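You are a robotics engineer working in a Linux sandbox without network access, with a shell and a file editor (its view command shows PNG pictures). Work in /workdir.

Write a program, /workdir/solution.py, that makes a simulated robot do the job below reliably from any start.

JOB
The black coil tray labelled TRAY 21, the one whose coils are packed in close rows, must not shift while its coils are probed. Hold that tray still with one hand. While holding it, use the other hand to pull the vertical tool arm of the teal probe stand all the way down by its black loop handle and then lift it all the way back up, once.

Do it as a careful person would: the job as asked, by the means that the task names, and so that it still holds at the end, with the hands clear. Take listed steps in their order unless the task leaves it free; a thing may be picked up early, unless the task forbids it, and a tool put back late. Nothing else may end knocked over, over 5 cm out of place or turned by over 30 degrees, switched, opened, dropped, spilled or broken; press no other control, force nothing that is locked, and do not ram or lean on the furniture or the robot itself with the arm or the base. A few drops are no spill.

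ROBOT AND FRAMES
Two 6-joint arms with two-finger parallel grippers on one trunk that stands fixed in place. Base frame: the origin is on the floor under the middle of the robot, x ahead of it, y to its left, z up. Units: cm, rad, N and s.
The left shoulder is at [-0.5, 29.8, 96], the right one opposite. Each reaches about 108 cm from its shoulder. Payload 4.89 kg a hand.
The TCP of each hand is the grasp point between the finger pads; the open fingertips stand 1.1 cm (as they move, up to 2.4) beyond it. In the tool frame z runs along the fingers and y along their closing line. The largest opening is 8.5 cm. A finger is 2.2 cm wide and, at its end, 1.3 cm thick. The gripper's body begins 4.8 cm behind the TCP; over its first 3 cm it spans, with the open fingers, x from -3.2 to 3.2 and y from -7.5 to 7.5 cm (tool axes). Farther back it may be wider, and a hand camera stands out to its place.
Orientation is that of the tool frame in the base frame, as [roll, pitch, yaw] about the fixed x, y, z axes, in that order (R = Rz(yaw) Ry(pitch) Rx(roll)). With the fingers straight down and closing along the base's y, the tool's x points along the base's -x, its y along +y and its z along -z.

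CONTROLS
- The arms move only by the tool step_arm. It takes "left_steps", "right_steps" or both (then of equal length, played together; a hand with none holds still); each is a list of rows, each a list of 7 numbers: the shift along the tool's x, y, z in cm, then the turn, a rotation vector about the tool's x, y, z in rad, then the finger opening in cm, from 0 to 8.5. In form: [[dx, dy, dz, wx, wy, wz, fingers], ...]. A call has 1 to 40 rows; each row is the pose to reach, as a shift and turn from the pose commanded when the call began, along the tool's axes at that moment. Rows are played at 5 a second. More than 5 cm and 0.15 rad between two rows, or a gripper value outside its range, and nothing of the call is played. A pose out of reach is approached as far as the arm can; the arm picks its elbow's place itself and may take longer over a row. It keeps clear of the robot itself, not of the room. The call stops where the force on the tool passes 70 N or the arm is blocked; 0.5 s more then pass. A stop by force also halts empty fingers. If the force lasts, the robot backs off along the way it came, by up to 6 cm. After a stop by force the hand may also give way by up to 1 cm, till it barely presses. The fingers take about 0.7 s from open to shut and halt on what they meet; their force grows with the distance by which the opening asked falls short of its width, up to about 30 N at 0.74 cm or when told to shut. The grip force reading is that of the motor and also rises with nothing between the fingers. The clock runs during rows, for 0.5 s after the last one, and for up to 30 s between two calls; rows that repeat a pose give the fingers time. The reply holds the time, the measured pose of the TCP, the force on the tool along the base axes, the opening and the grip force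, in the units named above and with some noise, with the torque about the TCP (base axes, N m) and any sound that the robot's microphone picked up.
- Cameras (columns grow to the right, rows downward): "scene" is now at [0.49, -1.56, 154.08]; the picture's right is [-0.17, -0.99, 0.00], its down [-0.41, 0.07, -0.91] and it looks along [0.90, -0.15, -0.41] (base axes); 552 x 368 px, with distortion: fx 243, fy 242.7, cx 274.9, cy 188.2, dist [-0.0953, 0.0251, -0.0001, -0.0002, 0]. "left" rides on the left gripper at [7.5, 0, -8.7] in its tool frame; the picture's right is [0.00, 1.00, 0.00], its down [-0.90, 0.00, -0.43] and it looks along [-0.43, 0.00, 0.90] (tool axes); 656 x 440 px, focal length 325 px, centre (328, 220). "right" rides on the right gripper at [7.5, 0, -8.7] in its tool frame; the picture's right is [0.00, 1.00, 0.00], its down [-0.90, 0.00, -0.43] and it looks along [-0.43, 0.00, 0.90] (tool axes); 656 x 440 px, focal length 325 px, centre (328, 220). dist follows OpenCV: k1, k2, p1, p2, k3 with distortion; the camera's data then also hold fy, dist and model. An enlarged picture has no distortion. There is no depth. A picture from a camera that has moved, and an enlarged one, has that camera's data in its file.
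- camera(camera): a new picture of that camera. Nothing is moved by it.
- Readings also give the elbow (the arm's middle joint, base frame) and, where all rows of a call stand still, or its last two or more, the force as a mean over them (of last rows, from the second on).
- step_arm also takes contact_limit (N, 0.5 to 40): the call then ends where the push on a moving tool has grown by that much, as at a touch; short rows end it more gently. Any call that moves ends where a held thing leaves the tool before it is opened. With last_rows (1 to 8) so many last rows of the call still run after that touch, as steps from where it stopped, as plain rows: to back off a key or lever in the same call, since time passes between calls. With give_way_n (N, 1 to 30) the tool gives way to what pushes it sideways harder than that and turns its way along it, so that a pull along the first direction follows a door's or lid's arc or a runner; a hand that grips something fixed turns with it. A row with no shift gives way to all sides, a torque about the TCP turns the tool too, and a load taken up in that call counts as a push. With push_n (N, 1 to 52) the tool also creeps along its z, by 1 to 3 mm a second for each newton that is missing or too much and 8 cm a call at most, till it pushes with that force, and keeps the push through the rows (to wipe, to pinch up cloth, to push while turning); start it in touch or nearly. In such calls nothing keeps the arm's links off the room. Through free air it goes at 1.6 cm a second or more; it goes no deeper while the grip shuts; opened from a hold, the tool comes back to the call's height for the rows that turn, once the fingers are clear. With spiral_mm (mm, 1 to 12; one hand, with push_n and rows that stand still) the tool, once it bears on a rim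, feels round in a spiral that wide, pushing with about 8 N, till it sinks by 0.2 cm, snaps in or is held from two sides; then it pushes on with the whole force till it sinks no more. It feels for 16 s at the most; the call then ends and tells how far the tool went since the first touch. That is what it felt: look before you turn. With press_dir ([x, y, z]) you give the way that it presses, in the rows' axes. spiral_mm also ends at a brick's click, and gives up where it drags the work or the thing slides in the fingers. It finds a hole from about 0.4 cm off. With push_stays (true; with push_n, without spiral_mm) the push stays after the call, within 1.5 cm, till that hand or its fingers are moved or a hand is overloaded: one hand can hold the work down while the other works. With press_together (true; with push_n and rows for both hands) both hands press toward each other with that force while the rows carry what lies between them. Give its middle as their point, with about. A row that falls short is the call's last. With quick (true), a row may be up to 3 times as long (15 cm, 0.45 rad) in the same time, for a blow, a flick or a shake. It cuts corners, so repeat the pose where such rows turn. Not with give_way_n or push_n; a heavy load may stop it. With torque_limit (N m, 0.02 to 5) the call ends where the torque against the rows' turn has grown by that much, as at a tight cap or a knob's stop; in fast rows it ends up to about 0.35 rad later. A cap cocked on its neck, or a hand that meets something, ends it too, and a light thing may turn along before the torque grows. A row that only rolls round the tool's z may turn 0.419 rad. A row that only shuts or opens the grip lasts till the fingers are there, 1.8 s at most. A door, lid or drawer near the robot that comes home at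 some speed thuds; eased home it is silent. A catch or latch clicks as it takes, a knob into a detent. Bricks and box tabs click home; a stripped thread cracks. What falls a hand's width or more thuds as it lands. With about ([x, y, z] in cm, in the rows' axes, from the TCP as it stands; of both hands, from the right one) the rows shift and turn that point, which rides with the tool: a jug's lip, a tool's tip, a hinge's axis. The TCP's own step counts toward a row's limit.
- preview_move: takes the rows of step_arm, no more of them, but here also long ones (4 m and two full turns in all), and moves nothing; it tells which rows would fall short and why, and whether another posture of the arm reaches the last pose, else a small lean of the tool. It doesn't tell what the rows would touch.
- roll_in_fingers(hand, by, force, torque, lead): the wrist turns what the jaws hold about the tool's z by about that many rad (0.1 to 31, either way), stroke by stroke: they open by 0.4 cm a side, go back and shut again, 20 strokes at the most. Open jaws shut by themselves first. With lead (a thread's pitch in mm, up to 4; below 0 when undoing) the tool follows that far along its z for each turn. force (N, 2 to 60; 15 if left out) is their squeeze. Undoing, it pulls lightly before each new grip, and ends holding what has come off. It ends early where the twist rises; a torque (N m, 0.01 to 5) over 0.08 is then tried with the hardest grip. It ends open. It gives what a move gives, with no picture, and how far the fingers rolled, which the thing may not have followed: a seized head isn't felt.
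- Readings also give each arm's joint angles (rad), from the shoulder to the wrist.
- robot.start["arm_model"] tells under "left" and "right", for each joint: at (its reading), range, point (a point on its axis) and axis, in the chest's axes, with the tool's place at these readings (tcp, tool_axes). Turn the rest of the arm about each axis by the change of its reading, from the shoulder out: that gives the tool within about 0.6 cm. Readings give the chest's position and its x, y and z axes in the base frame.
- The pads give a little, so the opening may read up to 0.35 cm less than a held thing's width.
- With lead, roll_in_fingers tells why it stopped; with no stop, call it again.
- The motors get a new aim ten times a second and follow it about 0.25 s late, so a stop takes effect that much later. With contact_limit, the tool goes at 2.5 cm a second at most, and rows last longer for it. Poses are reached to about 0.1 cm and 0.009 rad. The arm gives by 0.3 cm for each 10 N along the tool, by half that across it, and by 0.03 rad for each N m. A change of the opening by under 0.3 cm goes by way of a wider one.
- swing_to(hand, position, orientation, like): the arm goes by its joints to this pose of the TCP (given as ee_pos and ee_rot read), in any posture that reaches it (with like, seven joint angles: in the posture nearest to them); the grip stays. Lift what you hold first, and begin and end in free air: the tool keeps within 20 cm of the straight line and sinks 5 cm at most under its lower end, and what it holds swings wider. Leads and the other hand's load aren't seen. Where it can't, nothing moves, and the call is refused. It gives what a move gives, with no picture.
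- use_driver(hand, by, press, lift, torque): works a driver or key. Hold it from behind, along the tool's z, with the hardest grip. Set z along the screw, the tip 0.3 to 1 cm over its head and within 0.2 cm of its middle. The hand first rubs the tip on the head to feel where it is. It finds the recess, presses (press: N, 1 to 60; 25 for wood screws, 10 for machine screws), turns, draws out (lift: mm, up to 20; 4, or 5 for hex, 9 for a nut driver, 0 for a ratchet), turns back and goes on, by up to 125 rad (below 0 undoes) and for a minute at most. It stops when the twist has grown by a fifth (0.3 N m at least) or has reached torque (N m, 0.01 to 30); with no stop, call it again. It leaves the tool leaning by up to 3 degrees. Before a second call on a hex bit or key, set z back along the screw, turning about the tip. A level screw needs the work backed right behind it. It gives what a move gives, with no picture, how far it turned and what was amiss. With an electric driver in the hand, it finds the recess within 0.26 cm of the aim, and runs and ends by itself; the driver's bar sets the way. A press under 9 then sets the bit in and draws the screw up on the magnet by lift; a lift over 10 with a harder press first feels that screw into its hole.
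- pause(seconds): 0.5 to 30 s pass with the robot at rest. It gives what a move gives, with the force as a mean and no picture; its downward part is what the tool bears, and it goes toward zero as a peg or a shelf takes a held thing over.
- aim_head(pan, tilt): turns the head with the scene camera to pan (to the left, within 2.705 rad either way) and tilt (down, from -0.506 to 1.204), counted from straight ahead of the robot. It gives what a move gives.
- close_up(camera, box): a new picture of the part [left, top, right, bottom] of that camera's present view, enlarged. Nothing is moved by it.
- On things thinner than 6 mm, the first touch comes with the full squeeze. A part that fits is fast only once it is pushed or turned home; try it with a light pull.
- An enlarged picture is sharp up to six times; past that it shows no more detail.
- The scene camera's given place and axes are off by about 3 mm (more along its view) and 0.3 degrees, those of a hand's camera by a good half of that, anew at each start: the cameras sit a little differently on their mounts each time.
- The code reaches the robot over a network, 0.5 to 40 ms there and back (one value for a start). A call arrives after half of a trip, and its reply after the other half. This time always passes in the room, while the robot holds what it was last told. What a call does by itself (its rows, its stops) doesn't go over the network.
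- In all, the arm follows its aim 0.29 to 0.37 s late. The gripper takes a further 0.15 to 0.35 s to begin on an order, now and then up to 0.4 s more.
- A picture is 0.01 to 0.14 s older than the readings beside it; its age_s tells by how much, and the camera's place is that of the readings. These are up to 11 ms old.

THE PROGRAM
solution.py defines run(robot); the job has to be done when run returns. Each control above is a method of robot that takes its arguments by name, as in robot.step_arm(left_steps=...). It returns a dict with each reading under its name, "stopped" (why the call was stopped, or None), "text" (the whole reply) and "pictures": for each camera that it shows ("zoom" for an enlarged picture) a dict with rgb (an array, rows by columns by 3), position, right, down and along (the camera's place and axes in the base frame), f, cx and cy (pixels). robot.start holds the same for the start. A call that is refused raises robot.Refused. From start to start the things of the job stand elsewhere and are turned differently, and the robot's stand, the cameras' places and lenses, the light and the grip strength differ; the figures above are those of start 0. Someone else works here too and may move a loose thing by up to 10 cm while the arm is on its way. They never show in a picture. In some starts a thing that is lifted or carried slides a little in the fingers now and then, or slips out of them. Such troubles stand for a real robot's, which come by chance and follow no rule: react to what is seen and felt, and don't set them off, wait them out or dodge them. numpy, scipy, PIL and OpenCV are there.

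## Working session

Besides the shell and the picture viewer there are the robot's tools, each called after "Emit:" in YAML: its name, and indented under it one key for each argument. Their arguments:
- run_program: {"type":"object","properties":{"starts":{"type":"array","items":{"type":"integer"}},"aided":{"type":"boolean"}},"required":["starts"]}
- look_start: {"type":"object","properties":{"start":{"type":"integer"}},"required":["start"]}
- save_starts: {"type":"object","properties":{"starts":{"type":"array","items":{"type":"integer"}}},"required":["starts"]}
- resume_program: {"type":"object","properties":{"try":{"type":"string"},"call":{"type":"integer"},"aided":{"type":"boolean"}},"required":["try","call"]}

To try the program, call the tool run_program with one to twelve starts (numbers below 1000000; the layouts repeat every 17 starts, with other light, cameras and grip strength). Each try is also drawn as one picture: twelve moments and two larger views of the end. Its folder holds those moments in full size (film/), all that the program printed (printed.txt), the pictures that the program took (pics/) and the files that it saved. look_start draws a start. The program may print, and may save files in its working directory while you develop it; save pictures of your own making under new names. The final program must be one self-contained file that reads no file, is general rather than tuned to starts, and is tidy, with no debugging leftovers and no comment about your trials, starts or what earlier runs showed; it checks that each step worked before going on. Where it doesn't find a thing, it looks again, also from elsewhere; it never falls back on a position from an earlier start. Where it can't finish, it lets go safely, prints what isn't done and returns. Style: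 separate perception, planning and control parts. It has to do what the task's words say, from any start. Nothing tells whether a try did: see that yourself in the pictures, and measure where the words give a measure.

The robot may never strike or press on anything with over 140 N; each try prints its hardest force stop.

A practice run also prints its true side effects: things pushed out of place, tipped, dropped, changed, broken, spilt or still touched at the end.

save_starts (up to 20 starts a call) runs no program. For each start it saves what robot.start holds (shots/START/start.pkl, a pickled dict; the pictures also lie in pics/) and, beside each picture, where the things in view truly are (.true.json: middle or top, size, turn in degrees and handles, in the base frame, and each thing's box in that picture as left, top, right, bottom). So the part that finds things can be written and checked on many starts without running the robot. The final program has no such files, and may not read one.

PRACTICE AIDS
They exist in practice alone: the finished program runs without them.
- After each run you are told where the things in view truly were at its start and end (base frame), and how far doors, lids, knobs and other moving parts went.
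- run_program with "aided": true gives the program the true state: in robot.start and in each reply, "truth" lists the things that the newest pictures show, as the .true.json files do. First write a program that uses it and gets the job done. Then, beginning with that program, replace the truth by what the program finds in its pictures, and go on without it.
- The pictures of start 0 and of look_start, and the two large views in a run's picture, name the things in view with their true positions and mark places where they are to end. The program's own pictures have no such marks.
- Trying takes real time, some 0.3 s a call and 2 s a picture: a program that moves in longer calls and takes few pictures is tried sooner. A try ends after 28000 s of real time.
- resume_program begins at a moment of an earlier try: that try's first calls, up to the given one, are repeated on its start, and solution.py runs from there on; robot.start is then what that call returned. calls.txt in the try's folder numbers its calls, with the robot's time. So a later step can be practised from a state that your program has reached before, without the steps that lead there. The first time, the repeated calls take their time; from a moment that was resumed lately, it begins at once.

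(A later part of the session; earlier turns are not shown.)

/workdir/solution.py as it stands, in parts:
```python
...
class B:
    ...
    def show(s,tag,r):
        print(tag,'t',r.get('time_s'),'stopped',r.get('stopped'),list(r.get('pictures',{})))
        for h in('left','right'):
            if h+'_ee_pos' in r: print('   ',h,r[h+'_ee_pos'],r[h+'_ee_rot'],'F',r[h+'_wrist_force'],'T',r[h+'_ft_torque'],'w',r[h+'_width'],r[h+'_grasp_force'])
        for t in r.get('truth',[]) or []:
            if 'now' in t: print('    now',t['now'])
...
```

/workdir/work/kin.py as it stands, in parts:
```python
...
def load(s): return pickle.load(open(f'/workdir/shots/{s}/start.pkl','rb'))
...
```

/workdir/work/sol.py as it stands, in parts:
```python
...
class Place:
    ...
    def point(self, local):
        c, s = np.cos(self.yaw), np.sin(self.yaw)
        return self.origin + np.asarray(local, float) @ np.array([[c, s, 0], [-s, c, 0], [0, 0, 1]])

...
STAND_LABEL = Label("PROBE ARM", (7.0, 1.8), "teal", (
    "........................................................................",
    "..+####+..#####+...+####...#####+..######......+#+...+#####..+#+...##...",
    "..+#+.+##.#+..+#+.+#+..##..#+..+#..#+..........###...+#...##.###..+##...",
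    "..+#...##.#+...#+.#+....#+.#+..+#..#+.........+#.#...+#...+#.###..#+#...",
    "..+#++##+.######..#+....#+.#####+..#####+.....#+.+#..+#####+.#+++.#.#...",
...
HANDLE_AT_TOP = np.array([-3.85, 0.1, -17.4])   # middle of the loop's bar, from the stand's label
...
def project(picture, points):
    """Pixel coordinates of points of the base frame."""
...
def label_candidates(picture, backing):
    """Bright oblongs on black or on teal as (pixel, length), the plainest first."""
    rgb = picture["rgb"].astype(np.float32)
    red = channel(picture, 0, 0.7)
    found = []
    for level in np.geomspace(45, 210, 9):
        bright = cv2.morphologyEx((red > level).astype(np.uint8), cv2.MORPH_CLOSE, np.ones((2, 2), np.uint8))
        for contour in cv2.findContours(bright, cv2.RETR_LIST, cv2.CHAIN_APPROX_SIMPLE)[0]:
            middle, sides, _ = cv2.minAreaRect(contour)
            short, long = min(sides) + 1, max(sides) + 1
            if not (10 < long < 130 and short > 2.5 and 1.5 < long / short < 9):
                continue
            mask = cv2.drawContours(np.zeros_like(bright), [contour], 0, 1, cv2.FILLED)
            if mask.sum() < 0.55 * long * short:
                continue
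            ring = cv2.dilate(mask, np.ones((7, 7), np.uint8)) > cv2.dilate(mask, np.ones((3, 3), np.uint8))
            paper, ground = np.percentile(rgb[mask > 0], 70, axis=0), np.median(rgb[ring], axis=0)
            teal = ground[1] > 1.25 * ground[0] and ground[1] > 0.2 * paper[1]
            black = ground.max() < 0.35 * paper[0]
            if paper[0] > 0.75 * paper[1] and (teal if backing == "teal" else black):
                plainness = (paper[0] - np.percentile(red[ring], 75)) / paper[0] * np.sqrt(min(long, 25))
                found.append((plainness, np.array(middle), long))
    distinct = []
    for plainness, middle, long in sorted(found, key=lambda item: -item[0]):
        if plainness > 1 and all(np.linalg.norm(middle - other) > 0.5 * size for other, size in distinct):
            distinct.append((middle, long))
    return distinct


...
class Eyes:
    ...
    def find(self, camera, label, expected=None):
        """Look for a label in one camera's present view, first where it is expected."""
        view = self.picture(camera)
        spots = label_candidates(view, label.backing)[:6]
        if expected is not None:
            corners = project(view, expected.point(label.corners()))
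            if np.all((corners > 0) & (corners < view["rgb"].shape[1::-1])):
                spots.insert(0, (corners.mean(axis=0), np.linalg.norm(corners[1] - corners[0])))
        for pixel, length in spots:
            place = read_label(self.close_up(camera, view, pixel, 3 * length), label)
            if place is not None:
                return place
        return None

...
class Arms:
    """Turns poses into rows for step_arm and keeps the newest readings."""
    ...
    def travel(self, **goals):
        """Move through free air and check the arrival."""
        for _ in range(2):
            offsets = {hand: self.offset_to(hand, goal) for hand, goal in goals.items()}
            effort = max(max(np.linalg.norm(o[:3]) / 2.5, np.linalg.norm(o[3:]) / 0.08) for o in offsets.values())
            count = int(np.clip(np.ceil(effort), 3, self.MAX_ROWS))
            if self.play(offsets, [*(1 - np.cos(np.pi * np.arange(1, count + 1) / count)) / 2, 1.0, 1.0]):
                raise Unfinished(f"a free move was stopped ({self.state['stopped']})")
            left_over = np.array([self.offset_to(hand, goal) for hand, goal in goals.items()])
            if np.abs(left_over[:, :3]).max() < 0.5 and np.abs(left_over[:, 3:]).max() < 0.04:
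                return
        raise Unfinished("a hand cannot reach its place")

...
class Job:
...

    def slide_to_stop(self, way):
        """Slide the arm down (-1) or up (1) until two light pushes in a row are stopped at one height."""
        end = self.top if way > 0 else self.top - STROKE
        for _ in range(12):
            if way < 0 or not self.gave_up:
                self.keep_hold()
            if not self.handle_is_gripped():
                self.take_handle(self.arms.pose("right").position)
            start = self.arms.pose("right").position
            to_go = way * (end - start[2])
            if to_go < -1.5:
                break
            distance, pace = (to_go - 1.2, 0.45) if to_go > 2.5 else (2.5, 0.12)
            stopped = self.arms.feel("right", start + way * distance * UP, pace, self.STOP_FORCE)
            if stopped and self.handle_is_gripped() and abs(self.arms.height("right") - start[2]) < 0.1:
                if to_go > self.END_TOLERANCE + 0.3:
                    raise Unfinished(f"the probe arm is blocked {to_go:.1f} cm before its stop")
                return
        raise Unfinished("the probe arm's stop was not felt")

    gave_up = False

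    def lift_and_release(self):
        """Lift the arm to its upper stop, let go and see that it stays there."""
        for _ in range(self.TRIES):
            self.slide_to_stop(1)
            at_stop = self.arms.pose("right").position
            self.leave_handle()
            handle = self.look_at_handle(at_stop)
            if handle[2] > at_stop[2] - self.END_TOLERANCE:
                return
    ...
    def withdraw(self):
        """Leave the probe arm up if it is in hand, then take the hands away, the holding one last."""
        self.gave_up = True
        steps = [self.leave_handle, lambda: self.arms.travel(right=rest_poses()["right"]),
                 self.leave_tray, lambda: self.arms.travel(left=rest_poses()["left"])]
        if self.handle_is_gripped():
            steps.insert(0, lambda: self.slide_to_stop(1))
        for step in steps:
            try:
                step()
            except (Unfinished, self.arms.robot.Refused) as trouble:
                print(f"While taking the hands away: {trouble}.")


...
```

```bash
cd /workdir; cat > work/t2.py <<'E'
import sys,time;sys.path.insert(0,'work')
from sol import *
import pickle,json
np.set_printoptions(precision=2,suppress=True,linewidth=150)
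ims=[]
for s in range(17):
    d=pickle.load(open(f'shots/{s}/start.pkl','rb'));c=d['pictures']['scene']
    T={t['name']:t for t in json.load(open(f'shots/{s}/pics/000_scene.true.json'))['things']}
    H=np.array(T['vertical tool arm']['handles'][0]);P=H-HANDLE_AT_TOP
    p=project(c,P).astype(int);q=project(c,P+[0,0,3]).astype(int)
    print(s,c['rgb'][p[1]-3:p[1]+3,p[0]-8:p[0]+8].reshape(-1,3).max(0),c['rgb'][q[1]-1:q[1]+2,q[0]-4:q[0]+4].reshape(-1,3).mean(0))
    ims.append(cv2.resize(c['rgb'][p[1]-25:p[1]+25,p[0]-25:p[0]+25,::-1],None,fx=5,fy=5,interpolation=0))
ims.append(ims[0]*0)
cv2.imwrite('work/a.png',np.vstack([np.hstack(ims[i:i+6]) for i in (0,6,12)]))
E
python3 work/t2.py
```

```text
0 [228 235 219] [ 72.88 105.29 101.62]
1 [209 208 191] [72.   96.62 91.58]
2 [183 186 172] [56.54 80.88 76.42]
3 [236 230 212] [71.12 93.83 86.25]
4 [255 255 229] [ 83.62 110.08  96.08]
5 [255 254 238] [100.71 123.38 116.75]
6 [243 245 222] [ 87.12 117.75 108.12]
7 [248 246 223] [ 78.46 104.71  93.5 ]
8 [171 171 159] [46.   66.96 62.46]
9 [255 254 242] [ 86.83 114.62 104.42]
10 [235 239 226] [62.71 87.83 84.5 ]
11 [245 250 228] [ 81.12 115.12 103.88]
12 [255 255 234] [ 76.96 105.5   97.75]
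13 [243 245 226] [72.25 97.29 90.21]
14 [224 217 199] [63.62 84.38 77.29]
15 [207 207 196] [56.71 78.29 75.21]
16 [222 225 215] [ 81.62 111.21 111.17]
```

View /workdir/work/a.png

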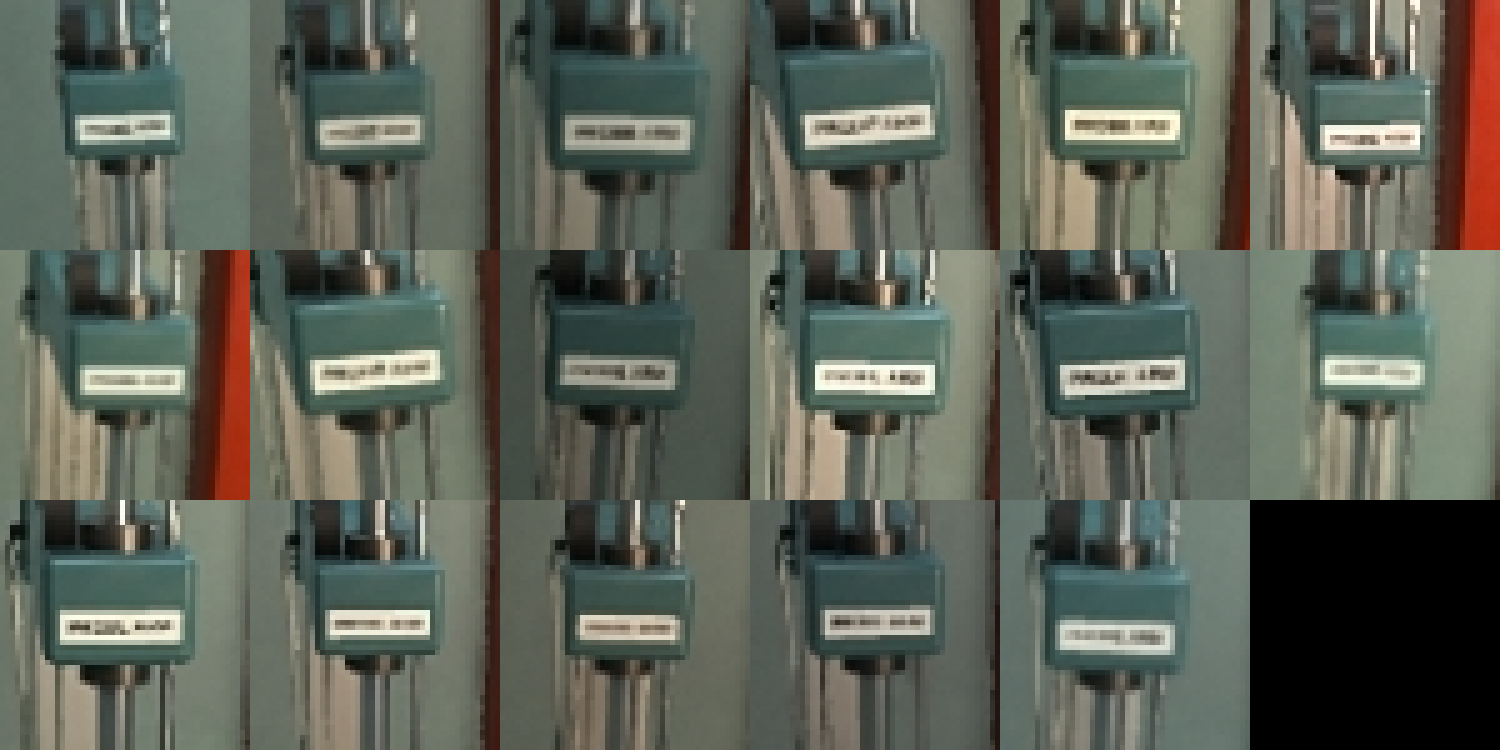

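```bash
cd /workdir; python3 - <<'E'
s=open('work/sol.py').read()
old=s[s.index("            teal = ground[1] > 1.25"):s.index("    distinct = []")]
new='''            if backing == "teal":
                likeness = np.clip((ground[1] / (ground[0] + 3) - 1) / 0.2, 0, 1) * (ground[1] > 0.17 * paper[1])
            else:
                likeness = np.clip(2 - 4 * ground.max() / paper[0], 0, 1)
            if paper[0] > 0.75 * paper[1]:
                standing_out = 1 - np.percentile(red[ring], 75) / paper[0]
                found.append((likeness * standing_out * np.sqrt(min(long, 25)), np.array(middle), long))
'''
s=s.replace(old,new).replace("if plainness > 1 and","if plainness > 0.5 and").replace("label.backing)[:6]","label.backing)[:8]")
s=s.replace('''    def slide_to_stop(self, way):''','''    def slide_to_stop(self, way, needs_hold=True):''').replace("if way < 0 or not self.gave_up:","if needs_hold:").replace("    gave_up = False\n\n","").replace("        self.gave_up = True\n","").replace("lambda: self.slide_to_stop(1))","lambda: self.slide_to_stop(1, needs_hold=False))")
open('work/sol.py','w').write(s)
E
python3 work/t1.py | head -17
cat > work/trace.py <<'E'


_run = run
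def run(robot):
    import sys
    np.set_printoptions(precision=2, suppress=True, linewidth=170)
    g = globals()
    def wrap(name, show):
        f = g[name]
        def w(*a, **k):
            r = f(*a, **k); show(r, *a); return r
        g[name] = w
    wrap('read_label', lambda r, p, l: print(' label', l.text, 'f', round(p['f']), None if r is None else ((r.point(HANDLE_AT_TOP) if l is STAND_LABEL else r.point([18.6, 0, 1])), round(np.degrees(r.yaw), 1))))
    wrap('fit_slots', lambda r, *a: print(' slots', None if r is None else (r.point([18.6, 0, 1]), round(np.degrees(r.yaw), 1))))
    wrap('fit_handle', lambda r, *a: print(' handle', r))
    play = Arms.play
    def p(self, offsets, fractions, **o):
        r = play(self, offsets, fractions, **o); s = self.state
        print('%5.1f' % s['time_s'], '+'.join(h[0] for h in offsets), ','.join(k[:4] for k in o), 'L', s['left_ee_pos'], s['left_wrist_force'], 'R', s['right_ee_pos'], s['right_wrist_force'], s['right_width'], (s['stopped'] or '')[25:60])
        return r
    Arms.play = p
    _run(robot)
E
cat work/sol.py work/trace.py > solution.py
```

```text
0 [([3], 29, 0.62), ([0], 10, 0.65)]
1 [([1], 15, 0.58), ([0], 9, 0.52)]
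2 [([0], 16, 0.32), ([0], 8, 0.31)]
3 [([1], 19, 0.55), ([0], 13, 0.56)]
4 [([1], 14, 0.43), ([0], 16, 0.5)]
5 [([3], 8, 0.6), ([0], 15, 0.6)]
6 [([1], 21, 0.5), ([0], 8, 0.5)]
7 [([1], 23, 0.64), ([0], 13, 0.64)]
8 [([1], 17, 0.29), ([1], 9, 0.29)]
9 [([1], 19, 0.55), ([0], 13, 0.53)]
10 [([1], 24, 0.62), ([0], 13, 0.59)]
11 [([2], 22, 0.41), ([0], 10, 0.43)]
12 [([1], 21, 0.43), ([0], 16, 0.47)]
13 [([1], 23, 0.54), ([0], 16, 0.52)]
14 [([1], 10, 0.36), ([1], 16, 0.34)]
15 [([1], 17, 0.43), ([0], 13, 0.42)]
16 [([1], 19, 0.39), ([0], 13, 0.36)]
```

Emit:
run_program:
  starts: [9,2]

```text
start 9: the program ran to its end; ended at 89 s after 41 calls; force stops 0; side effects: none; picture: runs/006_start9/film.png
truly, at the start (base frame, cm): test tray middle [100.0, -9.0, 86.0], turned -90.0 degrees; vertical tool arm middle [92.8, -7.9, 119.8], slid to 0.0 (shut 0.0, open 11.4)
truly, at the end (base frame, cm): test tray middle [100.0, -9.0, 86.0], turned -90.0 degrees; vertical tool arm middle [92.8, -7.9, 119.8], slid to -0.0 (shut 0.0, open 11.4)
truly, parts that move: vertical tool arm slides from 0 (shut) to 114 (open) mm: 0 at the start, 0 to 114 on the way, -0 at the end; tester clear button slides from 0 (shut) to 4 (open) mm: -0 at the start, -0 to -0 on the way, -0 at the end; tester power switch turns from 0 (shut) to 90 (open) degrees: 90 at the start, 90 to 90 on the way, 90 at the end; first test probe slides from 0 (shut) to 6 (open) mm: -0 at the start, -0 to 3.6 on the way, -0 at the end; third test probe slides from 0 (shut) to 6 (open) mm: -0 at the start, -0 to 3.8 on the way, -0 at the end; seventh test probe slides from 0 (shut) to 6 (open) mm: -0 at the start, -0 to -0 on the way, -0 at the end; eighth test probe slides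 from 0 (shut) to 6 (open) mm: -0 at the start, -0 to -0 on the way, -0 at the end; second test probe slides from 0 (shut) to 6 (open) mm: -0 at the start, -0 to 3 on the way, -0 at the end
 26.8 l push,push,pres L [86.32, 3.13, 94.55] [-1.2, 0.8, 19.4] R [47.94, -29.0, 127.01] [0.3, -0.4, -0.2] 8.51 
 label TRAY 21 f 1772 (array([99.49, -8.87, 86.24]), np.float64(0.2))
 30.5 r  L [86.32, 3.13, 94.55] [-0.8, -0.4, 18.9] R [63.39, -13.14, 128.89] [0.7, 0.3, -0.1] 8.51 
 label PROBE ARM f 965 (array([ 85.45,  -7.69, 115.92]), np.float64(-0.8))
 33.9 r  L [86.32, 3.13, 94.55] [-0.6, 0.6, 20.5] R [75.33, -10.31, 121.87] [0.5, -0.1, -0.3] 5.53 
 handle [ 85.45  -7.73 115.74]
 36.4 r  L [86.32, 3.13, 94.55] [-1.2, -0.5, 20.5] R [80.32, -8.91, 118.65] [0.5, -0.2, 0.4] 5.53 
 40.2 r cont L [86.32, 3.13, 94.55] [-1.7, 0.6, 20.5] R [85.43, -7.81, 115.72] [-1.0, 0.0, -0.5] 5.53 
 42.8 r  L [86.32, 3.13, 94.55] [-1.6, 1.2, 21.1] R [85.57, -7.82, 116.04] [6.7, 0.6, 5.8] 1.75 
 48.1 r cont L [86.32, 3.12, 94.55] [0.0, 0.9, 20.8] R [85.54, -7.82, 105.84] [6.1, -2.1, 6.8] 1.75 
 52.3 r cont L [86.32, 3.12, 94.55] [-0.1, 1.0, 20.5] R [85.57, -7.82, 104.67] [6.0, -1.6, 2.3] 1.75 hand): the force on the tool change
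 54.7 r cont L [86.33, 3.12, 94.55] [-1.1, -0.7, 20.3] R [85.56, -7.82, 104.67] [5.3, -2.4, 1.5] 1.75 and): the force on the tool changed
 56.1 r  L [86.33, 3.12, 94.55] [-1.4, 1.1, 19.3] R [85.56, -7.82, 104.67] [8.4, -1.6, 2.3] 1.75 
 61.3 r cont L [86.33, 3.12, 94.55] [-2.2, 0.9, 21.3] R [85.55, -7.81, 114.17] [2.9, -1.3, -0.2] 1.75 
 66.2 r cont L [86.33, 3.12, 94.55] [-2.3, 0.8, 21.0] R [85.56, -7.82, 116.09] [0.7, -4.5, -10.3] 1.75 
 67.9 r cont L [86.33, 3.12, 94.55] [-2.2, 0.9, 20.8] R [85.56, -7.82, 116.08] [4.3, 0.3, -0.5] 1.75 and): the force on the tool changed
 71.1 r  L [86.33, 3.12, 94.55] [-0.2, 0.6, 20.2] R [85.41, -7.75, 116.14] [-0.3, 0.7, 0.4] 5.54 
 73.2 r  L [86.33, 3.12, 94.55] [-0.3, 0.9, 20.1] R [75.24, -10.19, 121.86] [-0.2, -1.0, 0.0] 5.54 
 74.8 r  L [86.33, 3.12, 94.55] [-0.4, 0.4, 20.2] R [75.32, -10.27, 121.97] [0.2, 0.0, -0.3] 5.54 
 handle [ 85.45  -7.73 115.74]
 79.4 r  L [86.34, 3.12, 94.55] [-0.8, 0.3, 19.9] R [48.1, -29.02, 127.19] [-0.1, 0.1, -0.2] 5.54 
 81.0 l  L [86.39, 3.12, 94.78] [0.1, 1.1, 0.5] R [48.16, -29.01, 127.15] [-0.9, -0.4, -0.1] 5.54 
 82.7 l  L [86.34, 3.07, 96.05] [-0.1, 0.9, 0.1] R [48.15, -29.02, 127.16] [-0.2, 0.5, 0.0] 5.54 
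 84.7 l  L [81.23, 6.02, 104.2] [0.2, -0.6, -0.5] R [48.15, -29.01, 127.16] [0.1, -0.3, 0.0] 5.54 
 89.3 l  L [47.85, 22.82, 125.93] [0.3, -0.4, 0.7] R [48.13, -29.01, 127.17] [1.3, 0.8, -0.2] 5.54 
Done: the probe arm went down and back up once while TRAY 21 was held.

start 2: the program ran to its end; ended at 85 s after 41 calls; force stops 0; side effects: none; picture: runs/006_start2/film.png
truly, at the start (base frame, cm): test tray middle [68.5, -9.5, 86.0], turned -93.0 degrees; vertical tool arm middle [82.8, -7.9, 119.8], slid to 0.0 (shut 0.0, open 11.4); coil part middle [61.2, -21.1, 94.1], turned -93.0 degrees; coil part middle [65.6, -21.4, 94.1], turned -93.0 degrees
truly, at the end (base frame, cm): test tray middle [68.5, -9.5, 86.0], turned -93.0 degrees; vertical tool arm middle [82.8, -7.9, 119.8], slid to 0.0 (shut 0.0, open 11.4); coil part middle [61.2, -21.1, 94.1], turned -93.0 degrees; coil part middle [65.6, -21.4, 94.1], turned -93.0 degrees; coil part middle [66.0, -15.3, 94.1], turned -93.0 degrees; coil part middle [70.1, -21.6, 94.1], turned -93.0 degrees; tenth test probe middle [83.4, -21.0, 108.0], slid to -0.0 (shut 0.0, open 0.6); coil part middle [62.6, 3.3, 94.1], turned -93.0 degrees; ninth test probe middle [83.4, -19.0, 108.0], slid to -0.0 (shut 0.0, open 0.6); coil part middle [61.9, -9.0, 94.1], turned -93.0 degrees; coil part middle [70.4, -15.5, 94.1], turned -93.0 degrees; eighth test probe middle [83.4, -14.9, 108.0], slid to -0.0 (shut 0.0, open 0.6); coil part middle [66.3, -9.2, 94.1], turned -94.0 degrees; coil part middle [67.0, 3.0, 94.1], turned -93.0 degrees; seventh test probe middle [83.4, -12.9, 108.0], slid to -0.0 (shut 0.0, open 0.6); first test probe middle [83.4, 5.4, 108.0], slid to -0.0 (shut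 0.0, open 0.6)
truly, parts that move: vertical tool arm slides from 0 (shut) to 114 (open) mm: 0 at the start, 0 to 114 on the way, 0 at the end; eighth test probe slides from 0 (shut) to 6 (open) mm: -0 at the start, -0 to -0 on the way, -0 at the end; seventh test probe slides from 0 (shut) to 6 (open) mm: -0 at the start, -0 to -0 on the way, -0 at the end; first test probe slides from 0 (shut) to 6 (open) mm: -0 at the start, -0 to -0 on the way, -0 at the end; second test probe slides from 0 (shut) to 6 (open) mm: -0 at the start, -0 to -0 on the way, -0 at the end; sixth test probe slides from 0 (shut) to 6 (open) mm: -0 at the start, -0 to -0 on the way, -0 at the end; fifth test probe slides from 0 (shut) to 6 (open) mm: -0 at the start, -0 to -0 on the way, -0 at the end; fourth test probe slides from 0 (shut) to 6 (open) mm: -0 at the start, -0 to -0 on the way, -0 at the end
the tool changed
 25.2 l push,push,pres L [55.48, 3.56, 94.55] [-2.1, 1.1, 20.2] R [47.91, -28.94, 127.0] [0.3, 0.1, 0.1] 8.53 
 label TRAY 21 f 1633 (array([67.85, -9.59, 86.15]), np.float64(-3.5))
 28.4 r  L [55.48, 3.56, 94.55] [-2.4, 0.6, 21.0] R [53.37, -12.79, 128.63] [0.0, 1.3, -0.3] 8.53 
 label PROBE ARM f 966 (array([ 76.  ,  -7.67, 116.25]), np.float64(-0.8))
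 31.5 r  L [55.48, 3.56, 94.55] [-2.5, 0.1, 21.0] R [65.8, -9.87, 122.04] [0.9, -0.5, 0.3] 5.5 
 handle [ 76.    -7.66 115.99]
 34.0 r  L [55.49, 3.55, 94.55] [-1.5, 2.3, 19.6] R [70.8, -8.7, 118.91] [0.8, 0.3, 0.4] 5.5 
 37.9 r cont L [55.49, 3.55, 94.55] [-2.6, 1.4, 19.7] R [76.02, -7.83, 116.11] [-0.1, 0.6, -0.3] 5.5 
 40.4 r  L [55.49, 3.55, 94.55] [-2.2, 1.1, 20.2] R [75.92, -7.79, 115.88] [-5.2, -1.2, 1.2] 1.78 
 45.5 r cont L [55.49, 3.55, 94.55] [-1.2, 1.2, 19.4] R [75.92, -7.8, 106.8] [-4.5, -3.2, 7.2] 1.78 
 50.4 r cont L [55.49, 3.55, 94.55] [-0.6, 0.8, 17.9] R [75.92, -7.77, 104.47] [-5.9, -2.9, 11.2] 1.78 
 52.6 r cont L [55.49, 3.55, 94.55] [-2.2, 0.5, 18.9] R [75.93, -7.76, 104.47] [-5.5, -0.9, 0.0] 1.78 and): the force on the tool changed
 54.1 r  L [55.49, 3.55, 94.55] [-1.6, 0.4, 19.4] R [75.93, -7.76, 104.47] [-5.5, -2.3, 0.1] 1.78 
 59.6 r cont L [55.5, 3.55, 94.55] [-1.8, 0.3, 20.2] R [75.96, -7.79, 114.55] [-8.8, 0.0, -1.1] 1.78 
 64.0 r cont L [55.5, 3.55, 94.55] [-2.4, 0.6, 20.7] R [75.94, -7.79, 115.85] [0.9, -0.9, 0.1] 1.78 hand): the force on the tool change
 66.4 r cont L [55.5, 3.55, 94.55] [-1.4, 0.1, 20.4] R [75.94, -7.79, 115.85] [-0.8, -0.4, 0.4] 1.78 and): the force on the tool changed
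 68.7 r  L [55.5, 3.55, 94.55] [-1.5, 0.9, 20.0] R [75.9, -7.79, 115.88] [0.2, -0.1, -0.1] 5.48 
 70.8 r  L [55.5, 3.55, 94.55] [-2.5, 0.4, 19.8] R [65.7, -10.02, 121.75] [0.3, -0.8, -0.1] 5.48 
 72.5 r  L [55.5, 3.55, 94.55] [-1.7, 0.4, 19.9] R [65.74, -10.19, 121.79] [-0.9, -0.1, 0.1] 5.48 
 handle [ 76.01  -7.41 115.99]
 76.5 r  L [55.51, 3.54, 94.55] [-0.6, 0.2, 20.3] R [48.11, -28.99, 127.09] [0.9, -0.3, -0.3] 5.48 
 78.2 l  L [55.54, 3.56, 95.09] [0.2, 0.0, 0.7] R [48.14, -29.01, 127.07] [0.0, 0.6, 0.4] 5.48 
 79.9 l  L [55.54, 3.67, 96.02] [0.3, -0.1, 0.1] R [48.14, -29.01, 127.07] [-0.8, -0.6, 0.3] 5.48 
 82.0 l  L [50.65, 6.79, 104.1] [0.0, -0.7, 0.1] R [48.14, -29.0, 127.07] [0.2, 0.0, 1.1] 5.48 
 85.3 l  L [48.06, 23.0, 125.96] [-0.3, 0.2, -0.4] R [48.14, -29.01, 127.07] [-1.3, 0.0, -0.5] 5.48 
Done: the probe arm went down and back up once while TRAY 21 was held.
```

View /workdir/runs/006_start2/film.png

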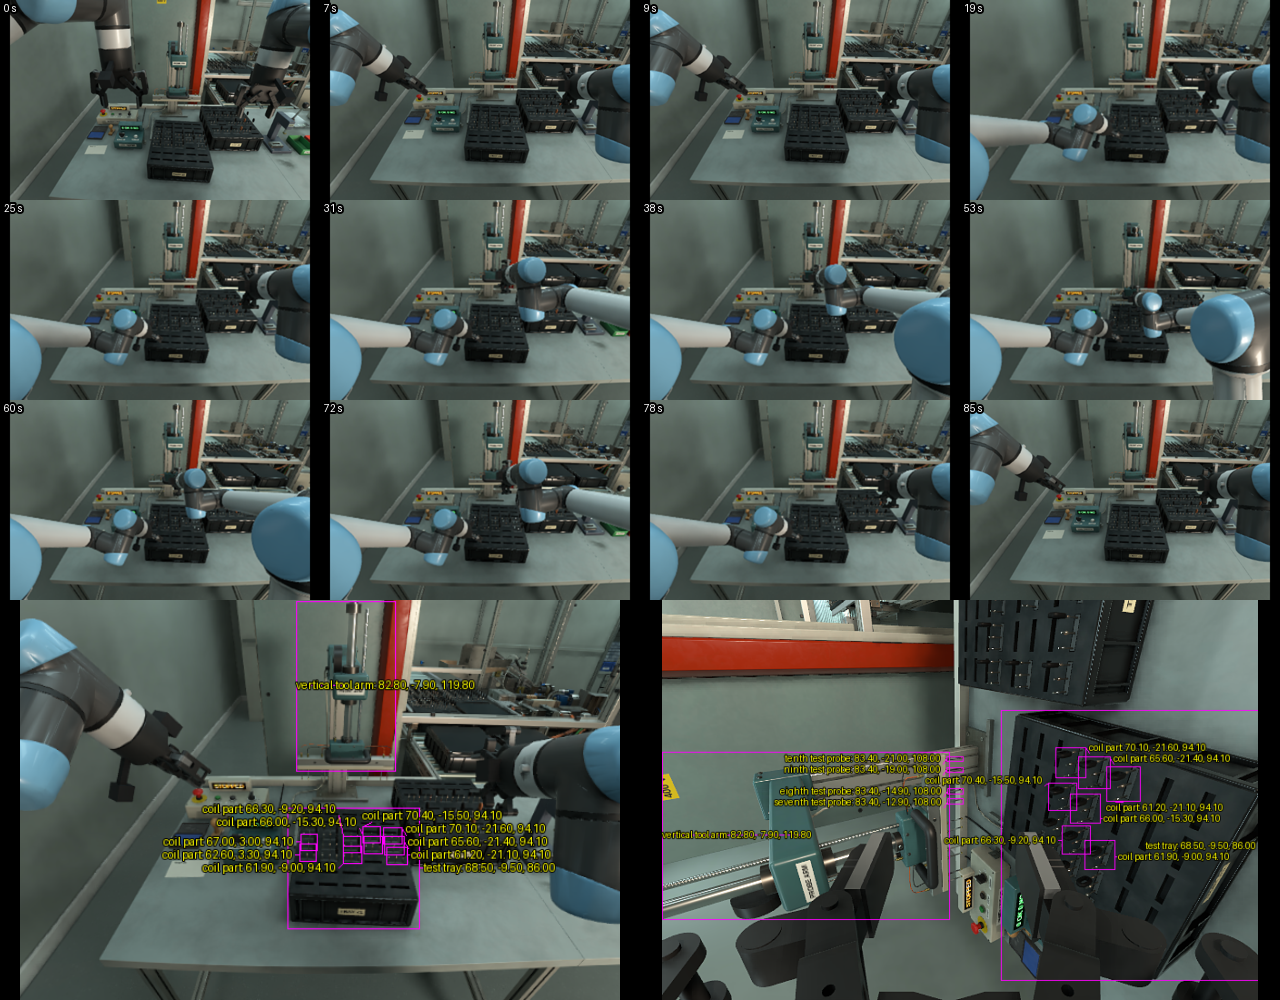

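```bash
cd /workdir; head -16 runs/006_start9/printed.txt;  head -16 runs/006_start2/printed.txt; ls runs/006_start9/pics/*.png | xargs -n1 basename | tr '\n' ' '
```

```text
  5.7 l+r  L [48.01, 23.0, 125.98] [0.5, -0.2, -0.2] R [48.02, -28.99, 126.98] [0.5, 0.3, 1.0] 8.51 
 label PROBE ARM f 1631 None
 label PROBE ARM f 1713 (array([ 85.32,  -7.56, 116.18]), np.float64(0.6))
 label TRAY 21 f 1772 (array([99.56, -8.89, 86.19]), np.float64(0.1))
 15.0 l  L [80.93, 6.1, 103.05] [0.2, 1.0, 0.3] R [48.01, -29.0, 126.98] [-0.5, 0.8, -0.2] 8.51 
 label TRAY 21 f 1772 (array([99.5 , -8.88, 86.23]), np.float64(0.1))
 slots (array([100.01,  -9.14,  85.95]), np.float64(0.0))
 21.0 l cont L [86.35, 2.98, 96.02] [0.7, 1.1, 0.0] R [48.01, -29.0, 126.98] [0.6, -0.2, 0.0] 8.51 
 24.2 l cont L [86.36, 3.11, 94.58] [-0.9, -0.4, 0.8] R [48.01, -29.0, 126.98] [-0.3, -0.1, 0.2] 8.51 and): the force on the tool changed
 26.8 l push,push,pres L [86.32, 3.13, 94.55] [-1.2, 0.8, 19.4] R [47.94, -29.0, 127.01] [0.3, -0.4, -0.2] 8.51 
 label TRAY 21 f 1772 (array([99.49, -8.87, 86.24]), np.float64(0.2))
 30.5 r  L [86.32, 3.13, 94.55] [-0.8, -0.4, 18.9] R [63.39, -13.14, 128.89] [0.7, 0.3, -0.1] 8.51 
 label PROBE ARM f 965 (array([ 85.45,  -7.69, 115.92]), np.float64(-0.8))
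 33.9 r  L [86.32, 3.13, 94.55] [-0.6, 0.6, 20.5] R [75.33, -10.31, 121.87] [0.5, -0.1, -0.3] 5.53 
 handle [ 85.45  -7.73 115.74]
 36.4 r  L [86.32, 3.13, 94.55] [-1.2, -0.5, 20.5] R [80.32, -8.91, 118.65] [0.5, -0.2, 0.4] 5.53 
  5.8 l+r  L [47.97, 22.98, 125.98] [0.4, -0.5, 0.0] R [47.96, -28.95, 126.98] [-0.3, 0.5, 0.1] 8.53 
 label PROBE ARM f 1527 None
 label PROBE ARM f 1598 (array([ 75.47,  -7.89, 115.84]), np.float64(-1.3))
 label TRAY 21 f 1604 (array([67.85, -9.57, 86.13]), np.float64(-3.4))
 13.2 l  L [50.19, 6.58, 102.94] [-0.4, -0.1, 0.5] R [47.96, -28.95, 126.98] [-0.5, 0.3, 0.2] 8.53 
 label TRAY 21 f 1633 (array([67.85, -9.6 , 86.13]), np.float64(-3.5))
 slots (array([68.4 , -9.38, 86.27]), np.float64(-3.1))
 18.9 l cont L [55.43, 3.55, 96.44] [0.2, -0.3, 0.6] R [47.97, -28.94, 126.98] [0.2, 0.3, -0.3] 8.53 
 22.6 l cont L [55.51, 3.54, 94.58] [0.5, 0.2, 0.4] R [47.97, -28.95, 126.98] [0.6, 0.3, -0.5] 8.53 and): the force on the tool changed
 25.2 l push,push,pres L [55.48, 3.56, 94.55] [-2.1, 1.1, 20.2] R [47.91, -28.94, 127.0] [0.3, 0.1, 0.1] 8.53 
 label TRAY 21 f 1633 (array([67.85, -9.59, 86.15]), np.float64(-3.5))
 28.4 r  L [55.48, 3.56, 94.55] [-2.4, 0.6, 21.0] R [53.37, -12.79, 128.63] [0.0, 1.3, -0.3] 8.53 
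 label PROBE ARM f 966 (array([ 76.  ,  -7.67, 116.25]), np.float64(-0.8))
 31.5 r  L [55.48, 3.56, 94.55] [-2.5, 0.1, 21.0] R [65.8, -9.87, 122.04] [0.9, -0.5, 0.3] 5.5 
 handle [ 76.    -7.66 115.99]
 34.0 r  L [55.49, 3.55, 94.55] [-1.5, 2.3, 19.6] R [70.8, -8.7, 118.91] [0.8, 0.3, 0.4] 5.5 
000_left.png 000_right.png 000_scene.png 004_scene.png 005_zoom.png 006_zoom.png 008_scene.png 009_zoom.png 012_scene.png 013_zoom.png 014_left.png 020_scene.png 021_zoom.png 023_right.png 024_zoom.png 027_right.png 047_right.png 
```

```bash
cd /workdir; sed -i 's/        for _ in range(2):/        for _ in range(3):/' work/sol.py
cat > work/trace.py <<'E'


_run = run
def run(robot):
    import builtins
    np.set_printoptions(precision=2, suppress=True, linewidth=170)
    g = globals(); log = open('trace.txt', 'w')
    def say(*a): builtins.print(*a, file=log, flush=True)
    def wrap(name, show):
        f = g[name]
        def w(*a, **k):
            r = f(*a, **k); show(r, *a); return r
        g[name] = w
    wrap('read_label', lambda r, p, l: say(' label', l.text, 'f', round(p['f']), None if r is None else ((r.point(HANDLE_AT_TOP) if l is STAND_LABEL else r.point([18.6, 0, 1])), float(round(np.degrees(r.yaw), 1)))))
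    wrap('fit_slots', lambda r, *a: say(' slots', None if r is None else (r.point([18.6, 0, 1]), float(round(np.degrees(r.yaw), 1)))))
    wrap('fit_handle', lambda r, *a: say(' handle', r))
    play = Arms.play
    def p(self, offsets, fractions, **o):
        r = play(self, offsets, fractions, **o); s = self.state
        say('%5.1f' % s['time_s'], '+'.join(h[0] for h in offsets), ','.join(k[:4] for k in o), 'L', s['left_ee_pos'], s['left_wrist_force'], 'R', s['right_ee_pos'], s['right_wrist_force'], s['right_width'], (s['stopped'] or '')[25:60], [v for k, v in s.items() if 'sound' in k] or '')
        return r
    Arms.play = p
    _run(robot)
E
cat work/sol.py work/trace.py > solution.py
```

```text
(no output)
```

Emit:
run_program:
  starts: [17,18,20,21,22,23,24,25]

```text
start 17: the program ran to its end; ended at 90 s after 41 calls; force stops 0; side effects: none; picture: runs/007_start17/film.png
truly, at the start (base frame, cm): test tray middle [87.3, -4.6, 86.0], turned -90.0 degrees; vertical tool arm middle [92.8, -2.9, 119.8], slid to 0.0 (shut 0.0, open 11.4)
truly, at the end (base frame, cm): test tray middle [87.3, -4.6, 86.0], turned -90.0 degrees; vertical tool arm middle [92.8, -2.9, 119.8], slid to 0.0 (shut 0.0, open 11.4)
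truly, parts that move: vertical tool arm slides from 0 (shut) to 114 (open) mm: 0 at the start, 0 to 114 on the way, 0 at the end; tester clear button slides from 0 (shut) to 4 (open) mm: -0 at the start, -0 to -0 on the way, -0 at the end; first test probe slides from 0 (shut) to 6 (open) mm: -0 at the start, -0 to -0 on the way, -0 at the end; second test probe slides from 0 (shut) to 6 (open) mm: -0 at the start, -0 to -0 on the way, -0 at the end; sixth test probe slides from 0 (shut) to 6 (open) mm: -0 at the start, -0 to -0 on the way, -0 at the end; fifth test probe slides from 0 (shut) to 6 (open) mm: -0 at the start, -0 to -0 on the way, -0 at the end; seventh test probe slides from 0 (shut) to 6 (open) mm: -0 at the start, -0 to -0 on the way, -0 at the end; eighth test probe slides from 0 (shut) to 6 (open) mm: -0 at the start, -0 to -0 on the way, -0 at the end
Done: the probe arm went down and back up once while TRAY 21 was held.

start 18: the program ran to its end; ended at 87 s after 41 calls; force stops 0; side effects: none; picture: runs/007_start18/film.png
truly, at the start (base frame, cm): test tray middle [88.2, -10.3, 86.0], turned -87.0 degrees; vertical tool arm middle [92.8, -7.9, 119.8], slid to 0.0 (shut 0.0, open 11.4)
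truly, at the end (base frame, cm): test tray middle [88.2, -10.3, 86.0], turned -87.0 degrees; vertical tool arm middle [92.8, -7.9, 119.8], slid to 0.0 (shut 0.0, open 11.4)
truly, parts that move: vertical tool arm slides from 0 (shut) to 114 (open) mm: 0 at the start, 0 to 114 on the way, 0 at the end; tester clear button slides from 0 (shut) to 4 (open) mm: -0 at the start, -0 to -0 on the way, -0 at the end; second test probe slides from 0 (shut) to 6 (open) mm: -0 at the start, -0 to -0 on the way, -0 at the end; first test probe slides from 0 (shut) to 6 (open) mm: -0 at the start, -0 to -0 on the way, -0 at the end; sixth test probe slides from 0 (shut) to 6 (open) mm: -0 at the start, -0 to -0 on the way, -0 at the end; third test probe slides from 0 (shut) to 6 (open) mm: -0 at the start, -0 to -0 on the way, -0 at the end; fifth test probe slides from 0 (shut) to 6 (open) mm: -0 at the start, -0 to -0 on the way, -0 at the end; seventh test probe slides from 0 (shut) to 6 (open) mm: -0 at the start, -0 to -0 on the way, -0 at the end
Done: the probe arm went down and back up once while TRAY 21 was held.

start 20: the program ran to its end; ended at 89 s after 41 calls; force stops 0; side effects: none; picture: runs/007_start20/film.png
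truly, at the start (base frame, cm): test tray middle [93.4, -15.2, 86.0], turned -86.0 degrees; vertical tool arm middle [87.8, -12.9, 119.8], slid to 0.0 (shut 0.0, open 11.4)
truly, at the end (base frame, cm): test tray middle [93.5, -15.2, 86.0], turned -86.0 degrees; vertical tool arm middle [87.8, -12.9, 119.8], slid to 0.0 (shut 0.0, open 11.4); tenth test probe middle [88.4, -26.0, 108.0], slid to -0.0 (shut 0.0, open 0.6); ninth test probe middle [88.4, -24.1, 108.0], slid to -0.0 (shut 0.0, open 0.6)
truly, parts that move: vertical tool arm slides from 0 (shut) to 114 (open) mm: 0 at the start, 0 to 114 on the way, 0 at the end; tester clear button slides from 0 (shut) to 4 (open) mm: -0 at the start, -0 to -0 on the way, -0 at the end; tester power switch turns from 0 (shut) to 90 (open) degrees: 90 at the start, 90 to 90 on the way, 90 at the end; second test probe slides from 0 (shut) to 6 (open) mm: -0 at the start, -0 to -0 on the way, -0 at the end; first test probe slides from 0 (shut) to 6 (open) mm: -0 at the start, -0 to -0 on the way, -0 at the end; seventh test probe slides from 0 (shut) to 6 (open) mm: -0 at the start, -0 to -0 on the way, -0 at the end; eighth test probe slides from 0 (shut) to 6 (open) mm: -0 at the start, -0 to -0 on the way, -0 at the end; third test probe slides from 0 (shut) to 6 (open) mm: -0 at the start, -0 to -0 on the way, -0 at the end
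Done: the probe arm went down and back up once while TRAY 21 was held.

start 21: the program ran to its end; ended at 86 s after 41 calls; force stops 0; side effects: none; picture: runs/007_start21/film.png
truly, at the start (base frame, cm): test tray middle [90.0, -9.0, 86.0], turned -90.0 degrees; vertical tool arm middle [82.8, -7.9, 119.8], slid to 0.0 (shut 0.0, open 11.4)
truly, at the end (base frame, cm): test tray middle [90.0, -9.0, 86.0], turned -90.0 degrees; vertical tool arm middle [82.8, -7.9, 119.8], slid to -0.0 (shut 0.0, open 11.4); tenth test probe middle [83.4, -21.0, 108.0], slid to -0.0 (shut 0.0, open 0.6); ninth test probe middle [83.4, -19.0, 108.0], slid to -0.0 (shut 0.0, open 0.6); eighth test probe middle [83.4, -14.9, 108.0], slid to -0.0 (shut 0.0, open 0.6); seventh test probe middle [83.4, -12.9, 108.0], slid to -0.0 (shut 0.0, open 0.6); first test probe middle [83.4, 5.4, 108.0], slid to -0.0 (shut 0.0, open 0.6); coil part middle [74.8, -33.8, 94.1], turned -90.0 degrees; coil part middle [74.7, -39.9, 94.1], turned -91.0 degrees
truly, parts that move: vertical tool arm slides from 0 (shut) to 114 (open) mm: 0 at the start, 0 to 114 on the way, -0 at the end; eighth test probe slides from 0 (shut) to 6 (open) mm: -0 at the start, -0 to -0 on the way, -0 at the end; first test probe slides from 0 (shut) to 6 (open) mm: -0 at the start, -0 to 3.6 on the way, -0 at the end; second test probe slides from 0 (shut) to 6 (open) mm: -0 at the start, -0 to 3 on the way, -0 at the end; third test probe slides from 0 (shut) to 6 (open) mm: -0 at the start, -0 to 3.8 on the way, -0 at the end; fourth test probe slides from 0 (shut) to 6 (open) mm: -0 at the start, -0 to 3.9 on the way, -0 at the end; fifth test probe slides from 0 (shut) to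 6 (open) mm: -0 at the start, -0 to 3.8 on the way, -0 at the end; tester clear button slides from 0 (shut) to 4 (open) mm: -0 at the start, -0 to -0 on the way, -0 at the end
Done: the probe arm went down and back up once while TRAY 21 was held.

start 22: the program ran to its end; ended at 90 s after 40 calls; force stops 0; side effects: none; picture: runs/007_start22/film.png
truly, at the start (base frame, cm): test tray middle [95.0, -14.0, 86.0], turned -90.0 degrees; vertical tool arm middle [87.8, -12.9, 119.8], slid to 0.0 (shut 0.0, open 11.4)
truly, at the end (base frame, cm): test tray middle [95.0, -14.0, 86.0], turned -90.0 degrees; vertical tool arm middle [87.8, -12.9, 119.8], slid to 0.0 (shut 0.0, open 11.4); tenth test probe middle [88.4, -26.0, 108.0], slid to -0.0 (shut 0.0, open 0.6); ninth test probe middle [88.4, -24.1, 108.0], slid to -0.0 (shut 0.0, open 0.6)
truly, parts that move: vertical tool arm slides from 0 (shut) to 114 (open) mm: 0 at the start, 0 to 114 on the way, 0 at the end; tester clear button slides from 0 (shut) to 4 (open) mm: -0 at the start, -0 to -0 on the way, -0 at the end; tester power switch turns from 0 (shut) to 90 (open) degrees: 90 at the start, 90 to 90 on the way, 90 at the end; third test probe slides from 0 (shut) to 6 (open) mm: -0 at the start, -0 to 3.8 on the way, -0 at the end; seventh test probe slides from 0 (shut) to 6 (open) mm: -0 at the start, -0 to -0 on the way, -0 at the end; eighth test probe slides from 0 (shut) to 6 (open) mm: -0 at the start, -0 to -0 on the way, -0 at the end; second test probe slides from 0 (shut) to 6 (open) mm: -0 at the start, -0 to 3 on the way, -0 at the end; first test probe slides from 0 (shut) to 6 (open) mm: -0 at the start, -0 to 3.6 on the way, -0 at the end
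Done: the probe arm went down and back up once while TRAY 21 was held.

start 23: the program ran to its end; ended at 87 s after 41 calls; force stops 0; side effects: none; picture: runs/007_start23/film.png
truly, at the start (base frame, cm): test tray middle [87.0, -14.9, 86.0], turned 88.0 degrees; vertical tool arm middle [87.8, -12.9, 119.8], slid to 0.0 (shut 0.0, open 11.4)
truly, at the end (base frame, cm): test tray middle [87.0, -14.9, 86.0], turned 88.0 degrees; vertical tool arm middle [87.8, -12.9, 119.8], slid to 0.0 (shut 0.0, open 11.4); tenth test probe middle [88.4, -26.0, 108.0], slid to -0.0 (shut 0.0, open 0.6); ninth test probe middle [88.4, -24.1, 108.0], slid to -0.0 (shut 0.0, open 0.6)
truly, parts that move: vertical tool arm slides from 0 (shut) to 114 (open) mm: 0 at the start, 0 to 114 on the way, 0 at the end; tester clear button slides from 0 (shut) to 4 (open) mm: -0 at the start, -0 to -0 on the way, -0 at the end; tester power switch turns from 0 (shut) to 90 (open) degrees: 90 at the start, 90 to 90 on the way, 90 at the end; first test probe slides from 0 (shut) to 6 (open) mm: -0 at the start, -0 to -0 on the way, -0 at the end; second test probe slides from 0 (shut) to 6 (open) mm: -0 at the start, -0 to -0 on the way, -0 at the end; fifth test probe slides from 0 (shut) to 6 (open) mm: -0 at the start, -0 to -0 on the way, -0 at the end; third test probe slides from 0 (shut) to 6 (open) mm: -0 at the start, -0 to -0 on the way, -0 at the end; fourth test probe slides from 0 (shut) to 6 (open) mm: -0 at the start, -0 to -0 on the way, -0 at the end
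Done: the probe arm went down and back up once while TRAY 21 was held.

start 24: the program ran to its end; ended at 88 s after 40 calls; force stops 0; side effects: none; picture: runs/007_start24/film.png
truly, at the start (base frame, cm): test tray middle [90.0, -14.0, 86.0], turned -90.0 degrees; vertical tool arm middle [82.8, -12.9, 119.8], slid to 0.0 (shut 0.0, open 11.4)
truly, at the end (base frame, cm): test tray middle [90.0, -14.0, 86.0], turned -90.0 degrees; vertical tool arm middle [82.8, -12.9, 119.8], slid to 0.0 (shut 0.0, open 11.4); tenth test probe middle [83.4, -26.0, 108.0], slid to -0.0 (shut 0.0, open 0.6); ninth test probe middle [83.4, -24.0, 108.0], slid to -0.0 (shut 0.0, open 0.6); eighth test probe middle [83.4, -19.9, 108.0], slid to -0.0 (shut 0.0, open 0.6); seventh test probe middle [83.4, -17.9, 108.0], slid to -0.0 (shut 0.0, open 0.6); sixth test probe middle [83.4, -13.8, 108.0], slid to -0.0 (shut 0.0, open 0.6); coil part middle [74.8, -38.8, 94.1], turned -90.0 degrees
truly, parts that move: vertical tool arm slides from 0 (shut) to 114 (open) mm: 0 at the start, 0 to 114 on the way, 0 at the end; tenth test probe slides from 0 (shut) to 6 (open) mm: -0 at the start, -0 to -0 on the way, -0 at the end; ninth test probe slides from 0 (shut) to 6 (open) mm: -0 at the start, -0 to 3.8 on the way, -0 at the end; eighth test probe slides from 0 (shut) to 6 (open) mm: -0 at the start, -0 to -0 on the way, -0 at the end; seventh test probe slides from 0 (shut) to 6 (open) mm: -0 at the start, -0 to -0 on the way, -0 at the end; sixth test probe slides from 0 (shut) to 6 (open) mm: -0 at the start, -0 to 3.8 on the way, -0 at the end; fifth test probe slides from 0 (shut) to 6 (open) mm: -0 at the start, -0 to 3.8 on the way, -0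 at the end; third test probe slides from 0 (shut) to 6 (open) mm: -0 at the start, -0 to 3.8 on the way, -0 at the end
Done: the probe arm went down and back up once while TRAY 21 was held.

start 25: the program ran to its end; ended at 85 s after 41 calls; force stops 0; side effects: none; picture: runs/007_start25/film.png
truly, at the start (base frame, cm): test tray middle [90.0, -4.0, 86.0], turned -90.0 degrees; vertical tool arm middle [82.8, -2.9, 119.8], slid to 0.0 (shut 0.0, open 11.4)
truly, at the end (base frame, cm): test tray middle [90.0, -4.0, 86.0], turned -90.0 degrees; vertical tool arm middle [82.8, -2.9, 119.8], slid to -0.0 (shut 0.0, open 11.4); first test probe middle [83.4, 10.3, 108.0], slid to -0.0 (shut 0.0, open 0.6); tenth test probe middle [83.4, -16.0, 108.0], slid to -0.0 (shut 0.0, open 0.6); ninth test probe middle [83.4, -14.1, 108.0], slid to -0.0 (shut 0.0, open 0.6); coil part middle [74.8, -28.8, 94.1], turned -90.0 degrees; coil part middle [74.7, -35.0, 94.1], turned -91.0 degrees; third test probe middle [83.4, 4.2, 108.0], slid to -0.0 (shut 0.0, open 0.6); eighth test probe middle [83.4, -9.9, 108.0], slid to -0.0 (shut 0.0, open 0.6); coil part middle [74.6, -41.0, 94.1], turned -91.0 degrees
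truly, parts that move: vertical tool arm slides from 0 (shut) to 114 (open) mm: 0 at the start, 0 to 114 on the way, -0 at the end; tester clear button slides from 0 (shut) to 4 (open) mm: -0 at the start, -0 to -0 on the way, -0 at the end; tester power switch turns from 0 (shut) to 90 (open) degrees: 90 at the start, 90 to 90 on the way, 90 at the end; first test probe slides from 0 (shut) to 6 (open) mm: -0 at the start, -0 to 3.6 on the way, -0 at the end; third test probe slides from 0 (shut) to 6 (open) mm: -0 at the start, -0 to 3.8 on the way, -0 at the end; seventh test probe slides from 0 (shut) to 6 (open) mm: -0 at the start, -0 to -0 on the way, -0 at the end; eighth test probe slides from 0 (shut) to 6 (open) mm: -0 at the start, -0 to -0 on the way, -0 at the end; second test probe slides from 0 (shut) to 6 (open) mm: -0 at the start, -0 to 3 on the way, -0 at the end
Done: the probe arm went down and back up once while TRAY 21 was held.
```

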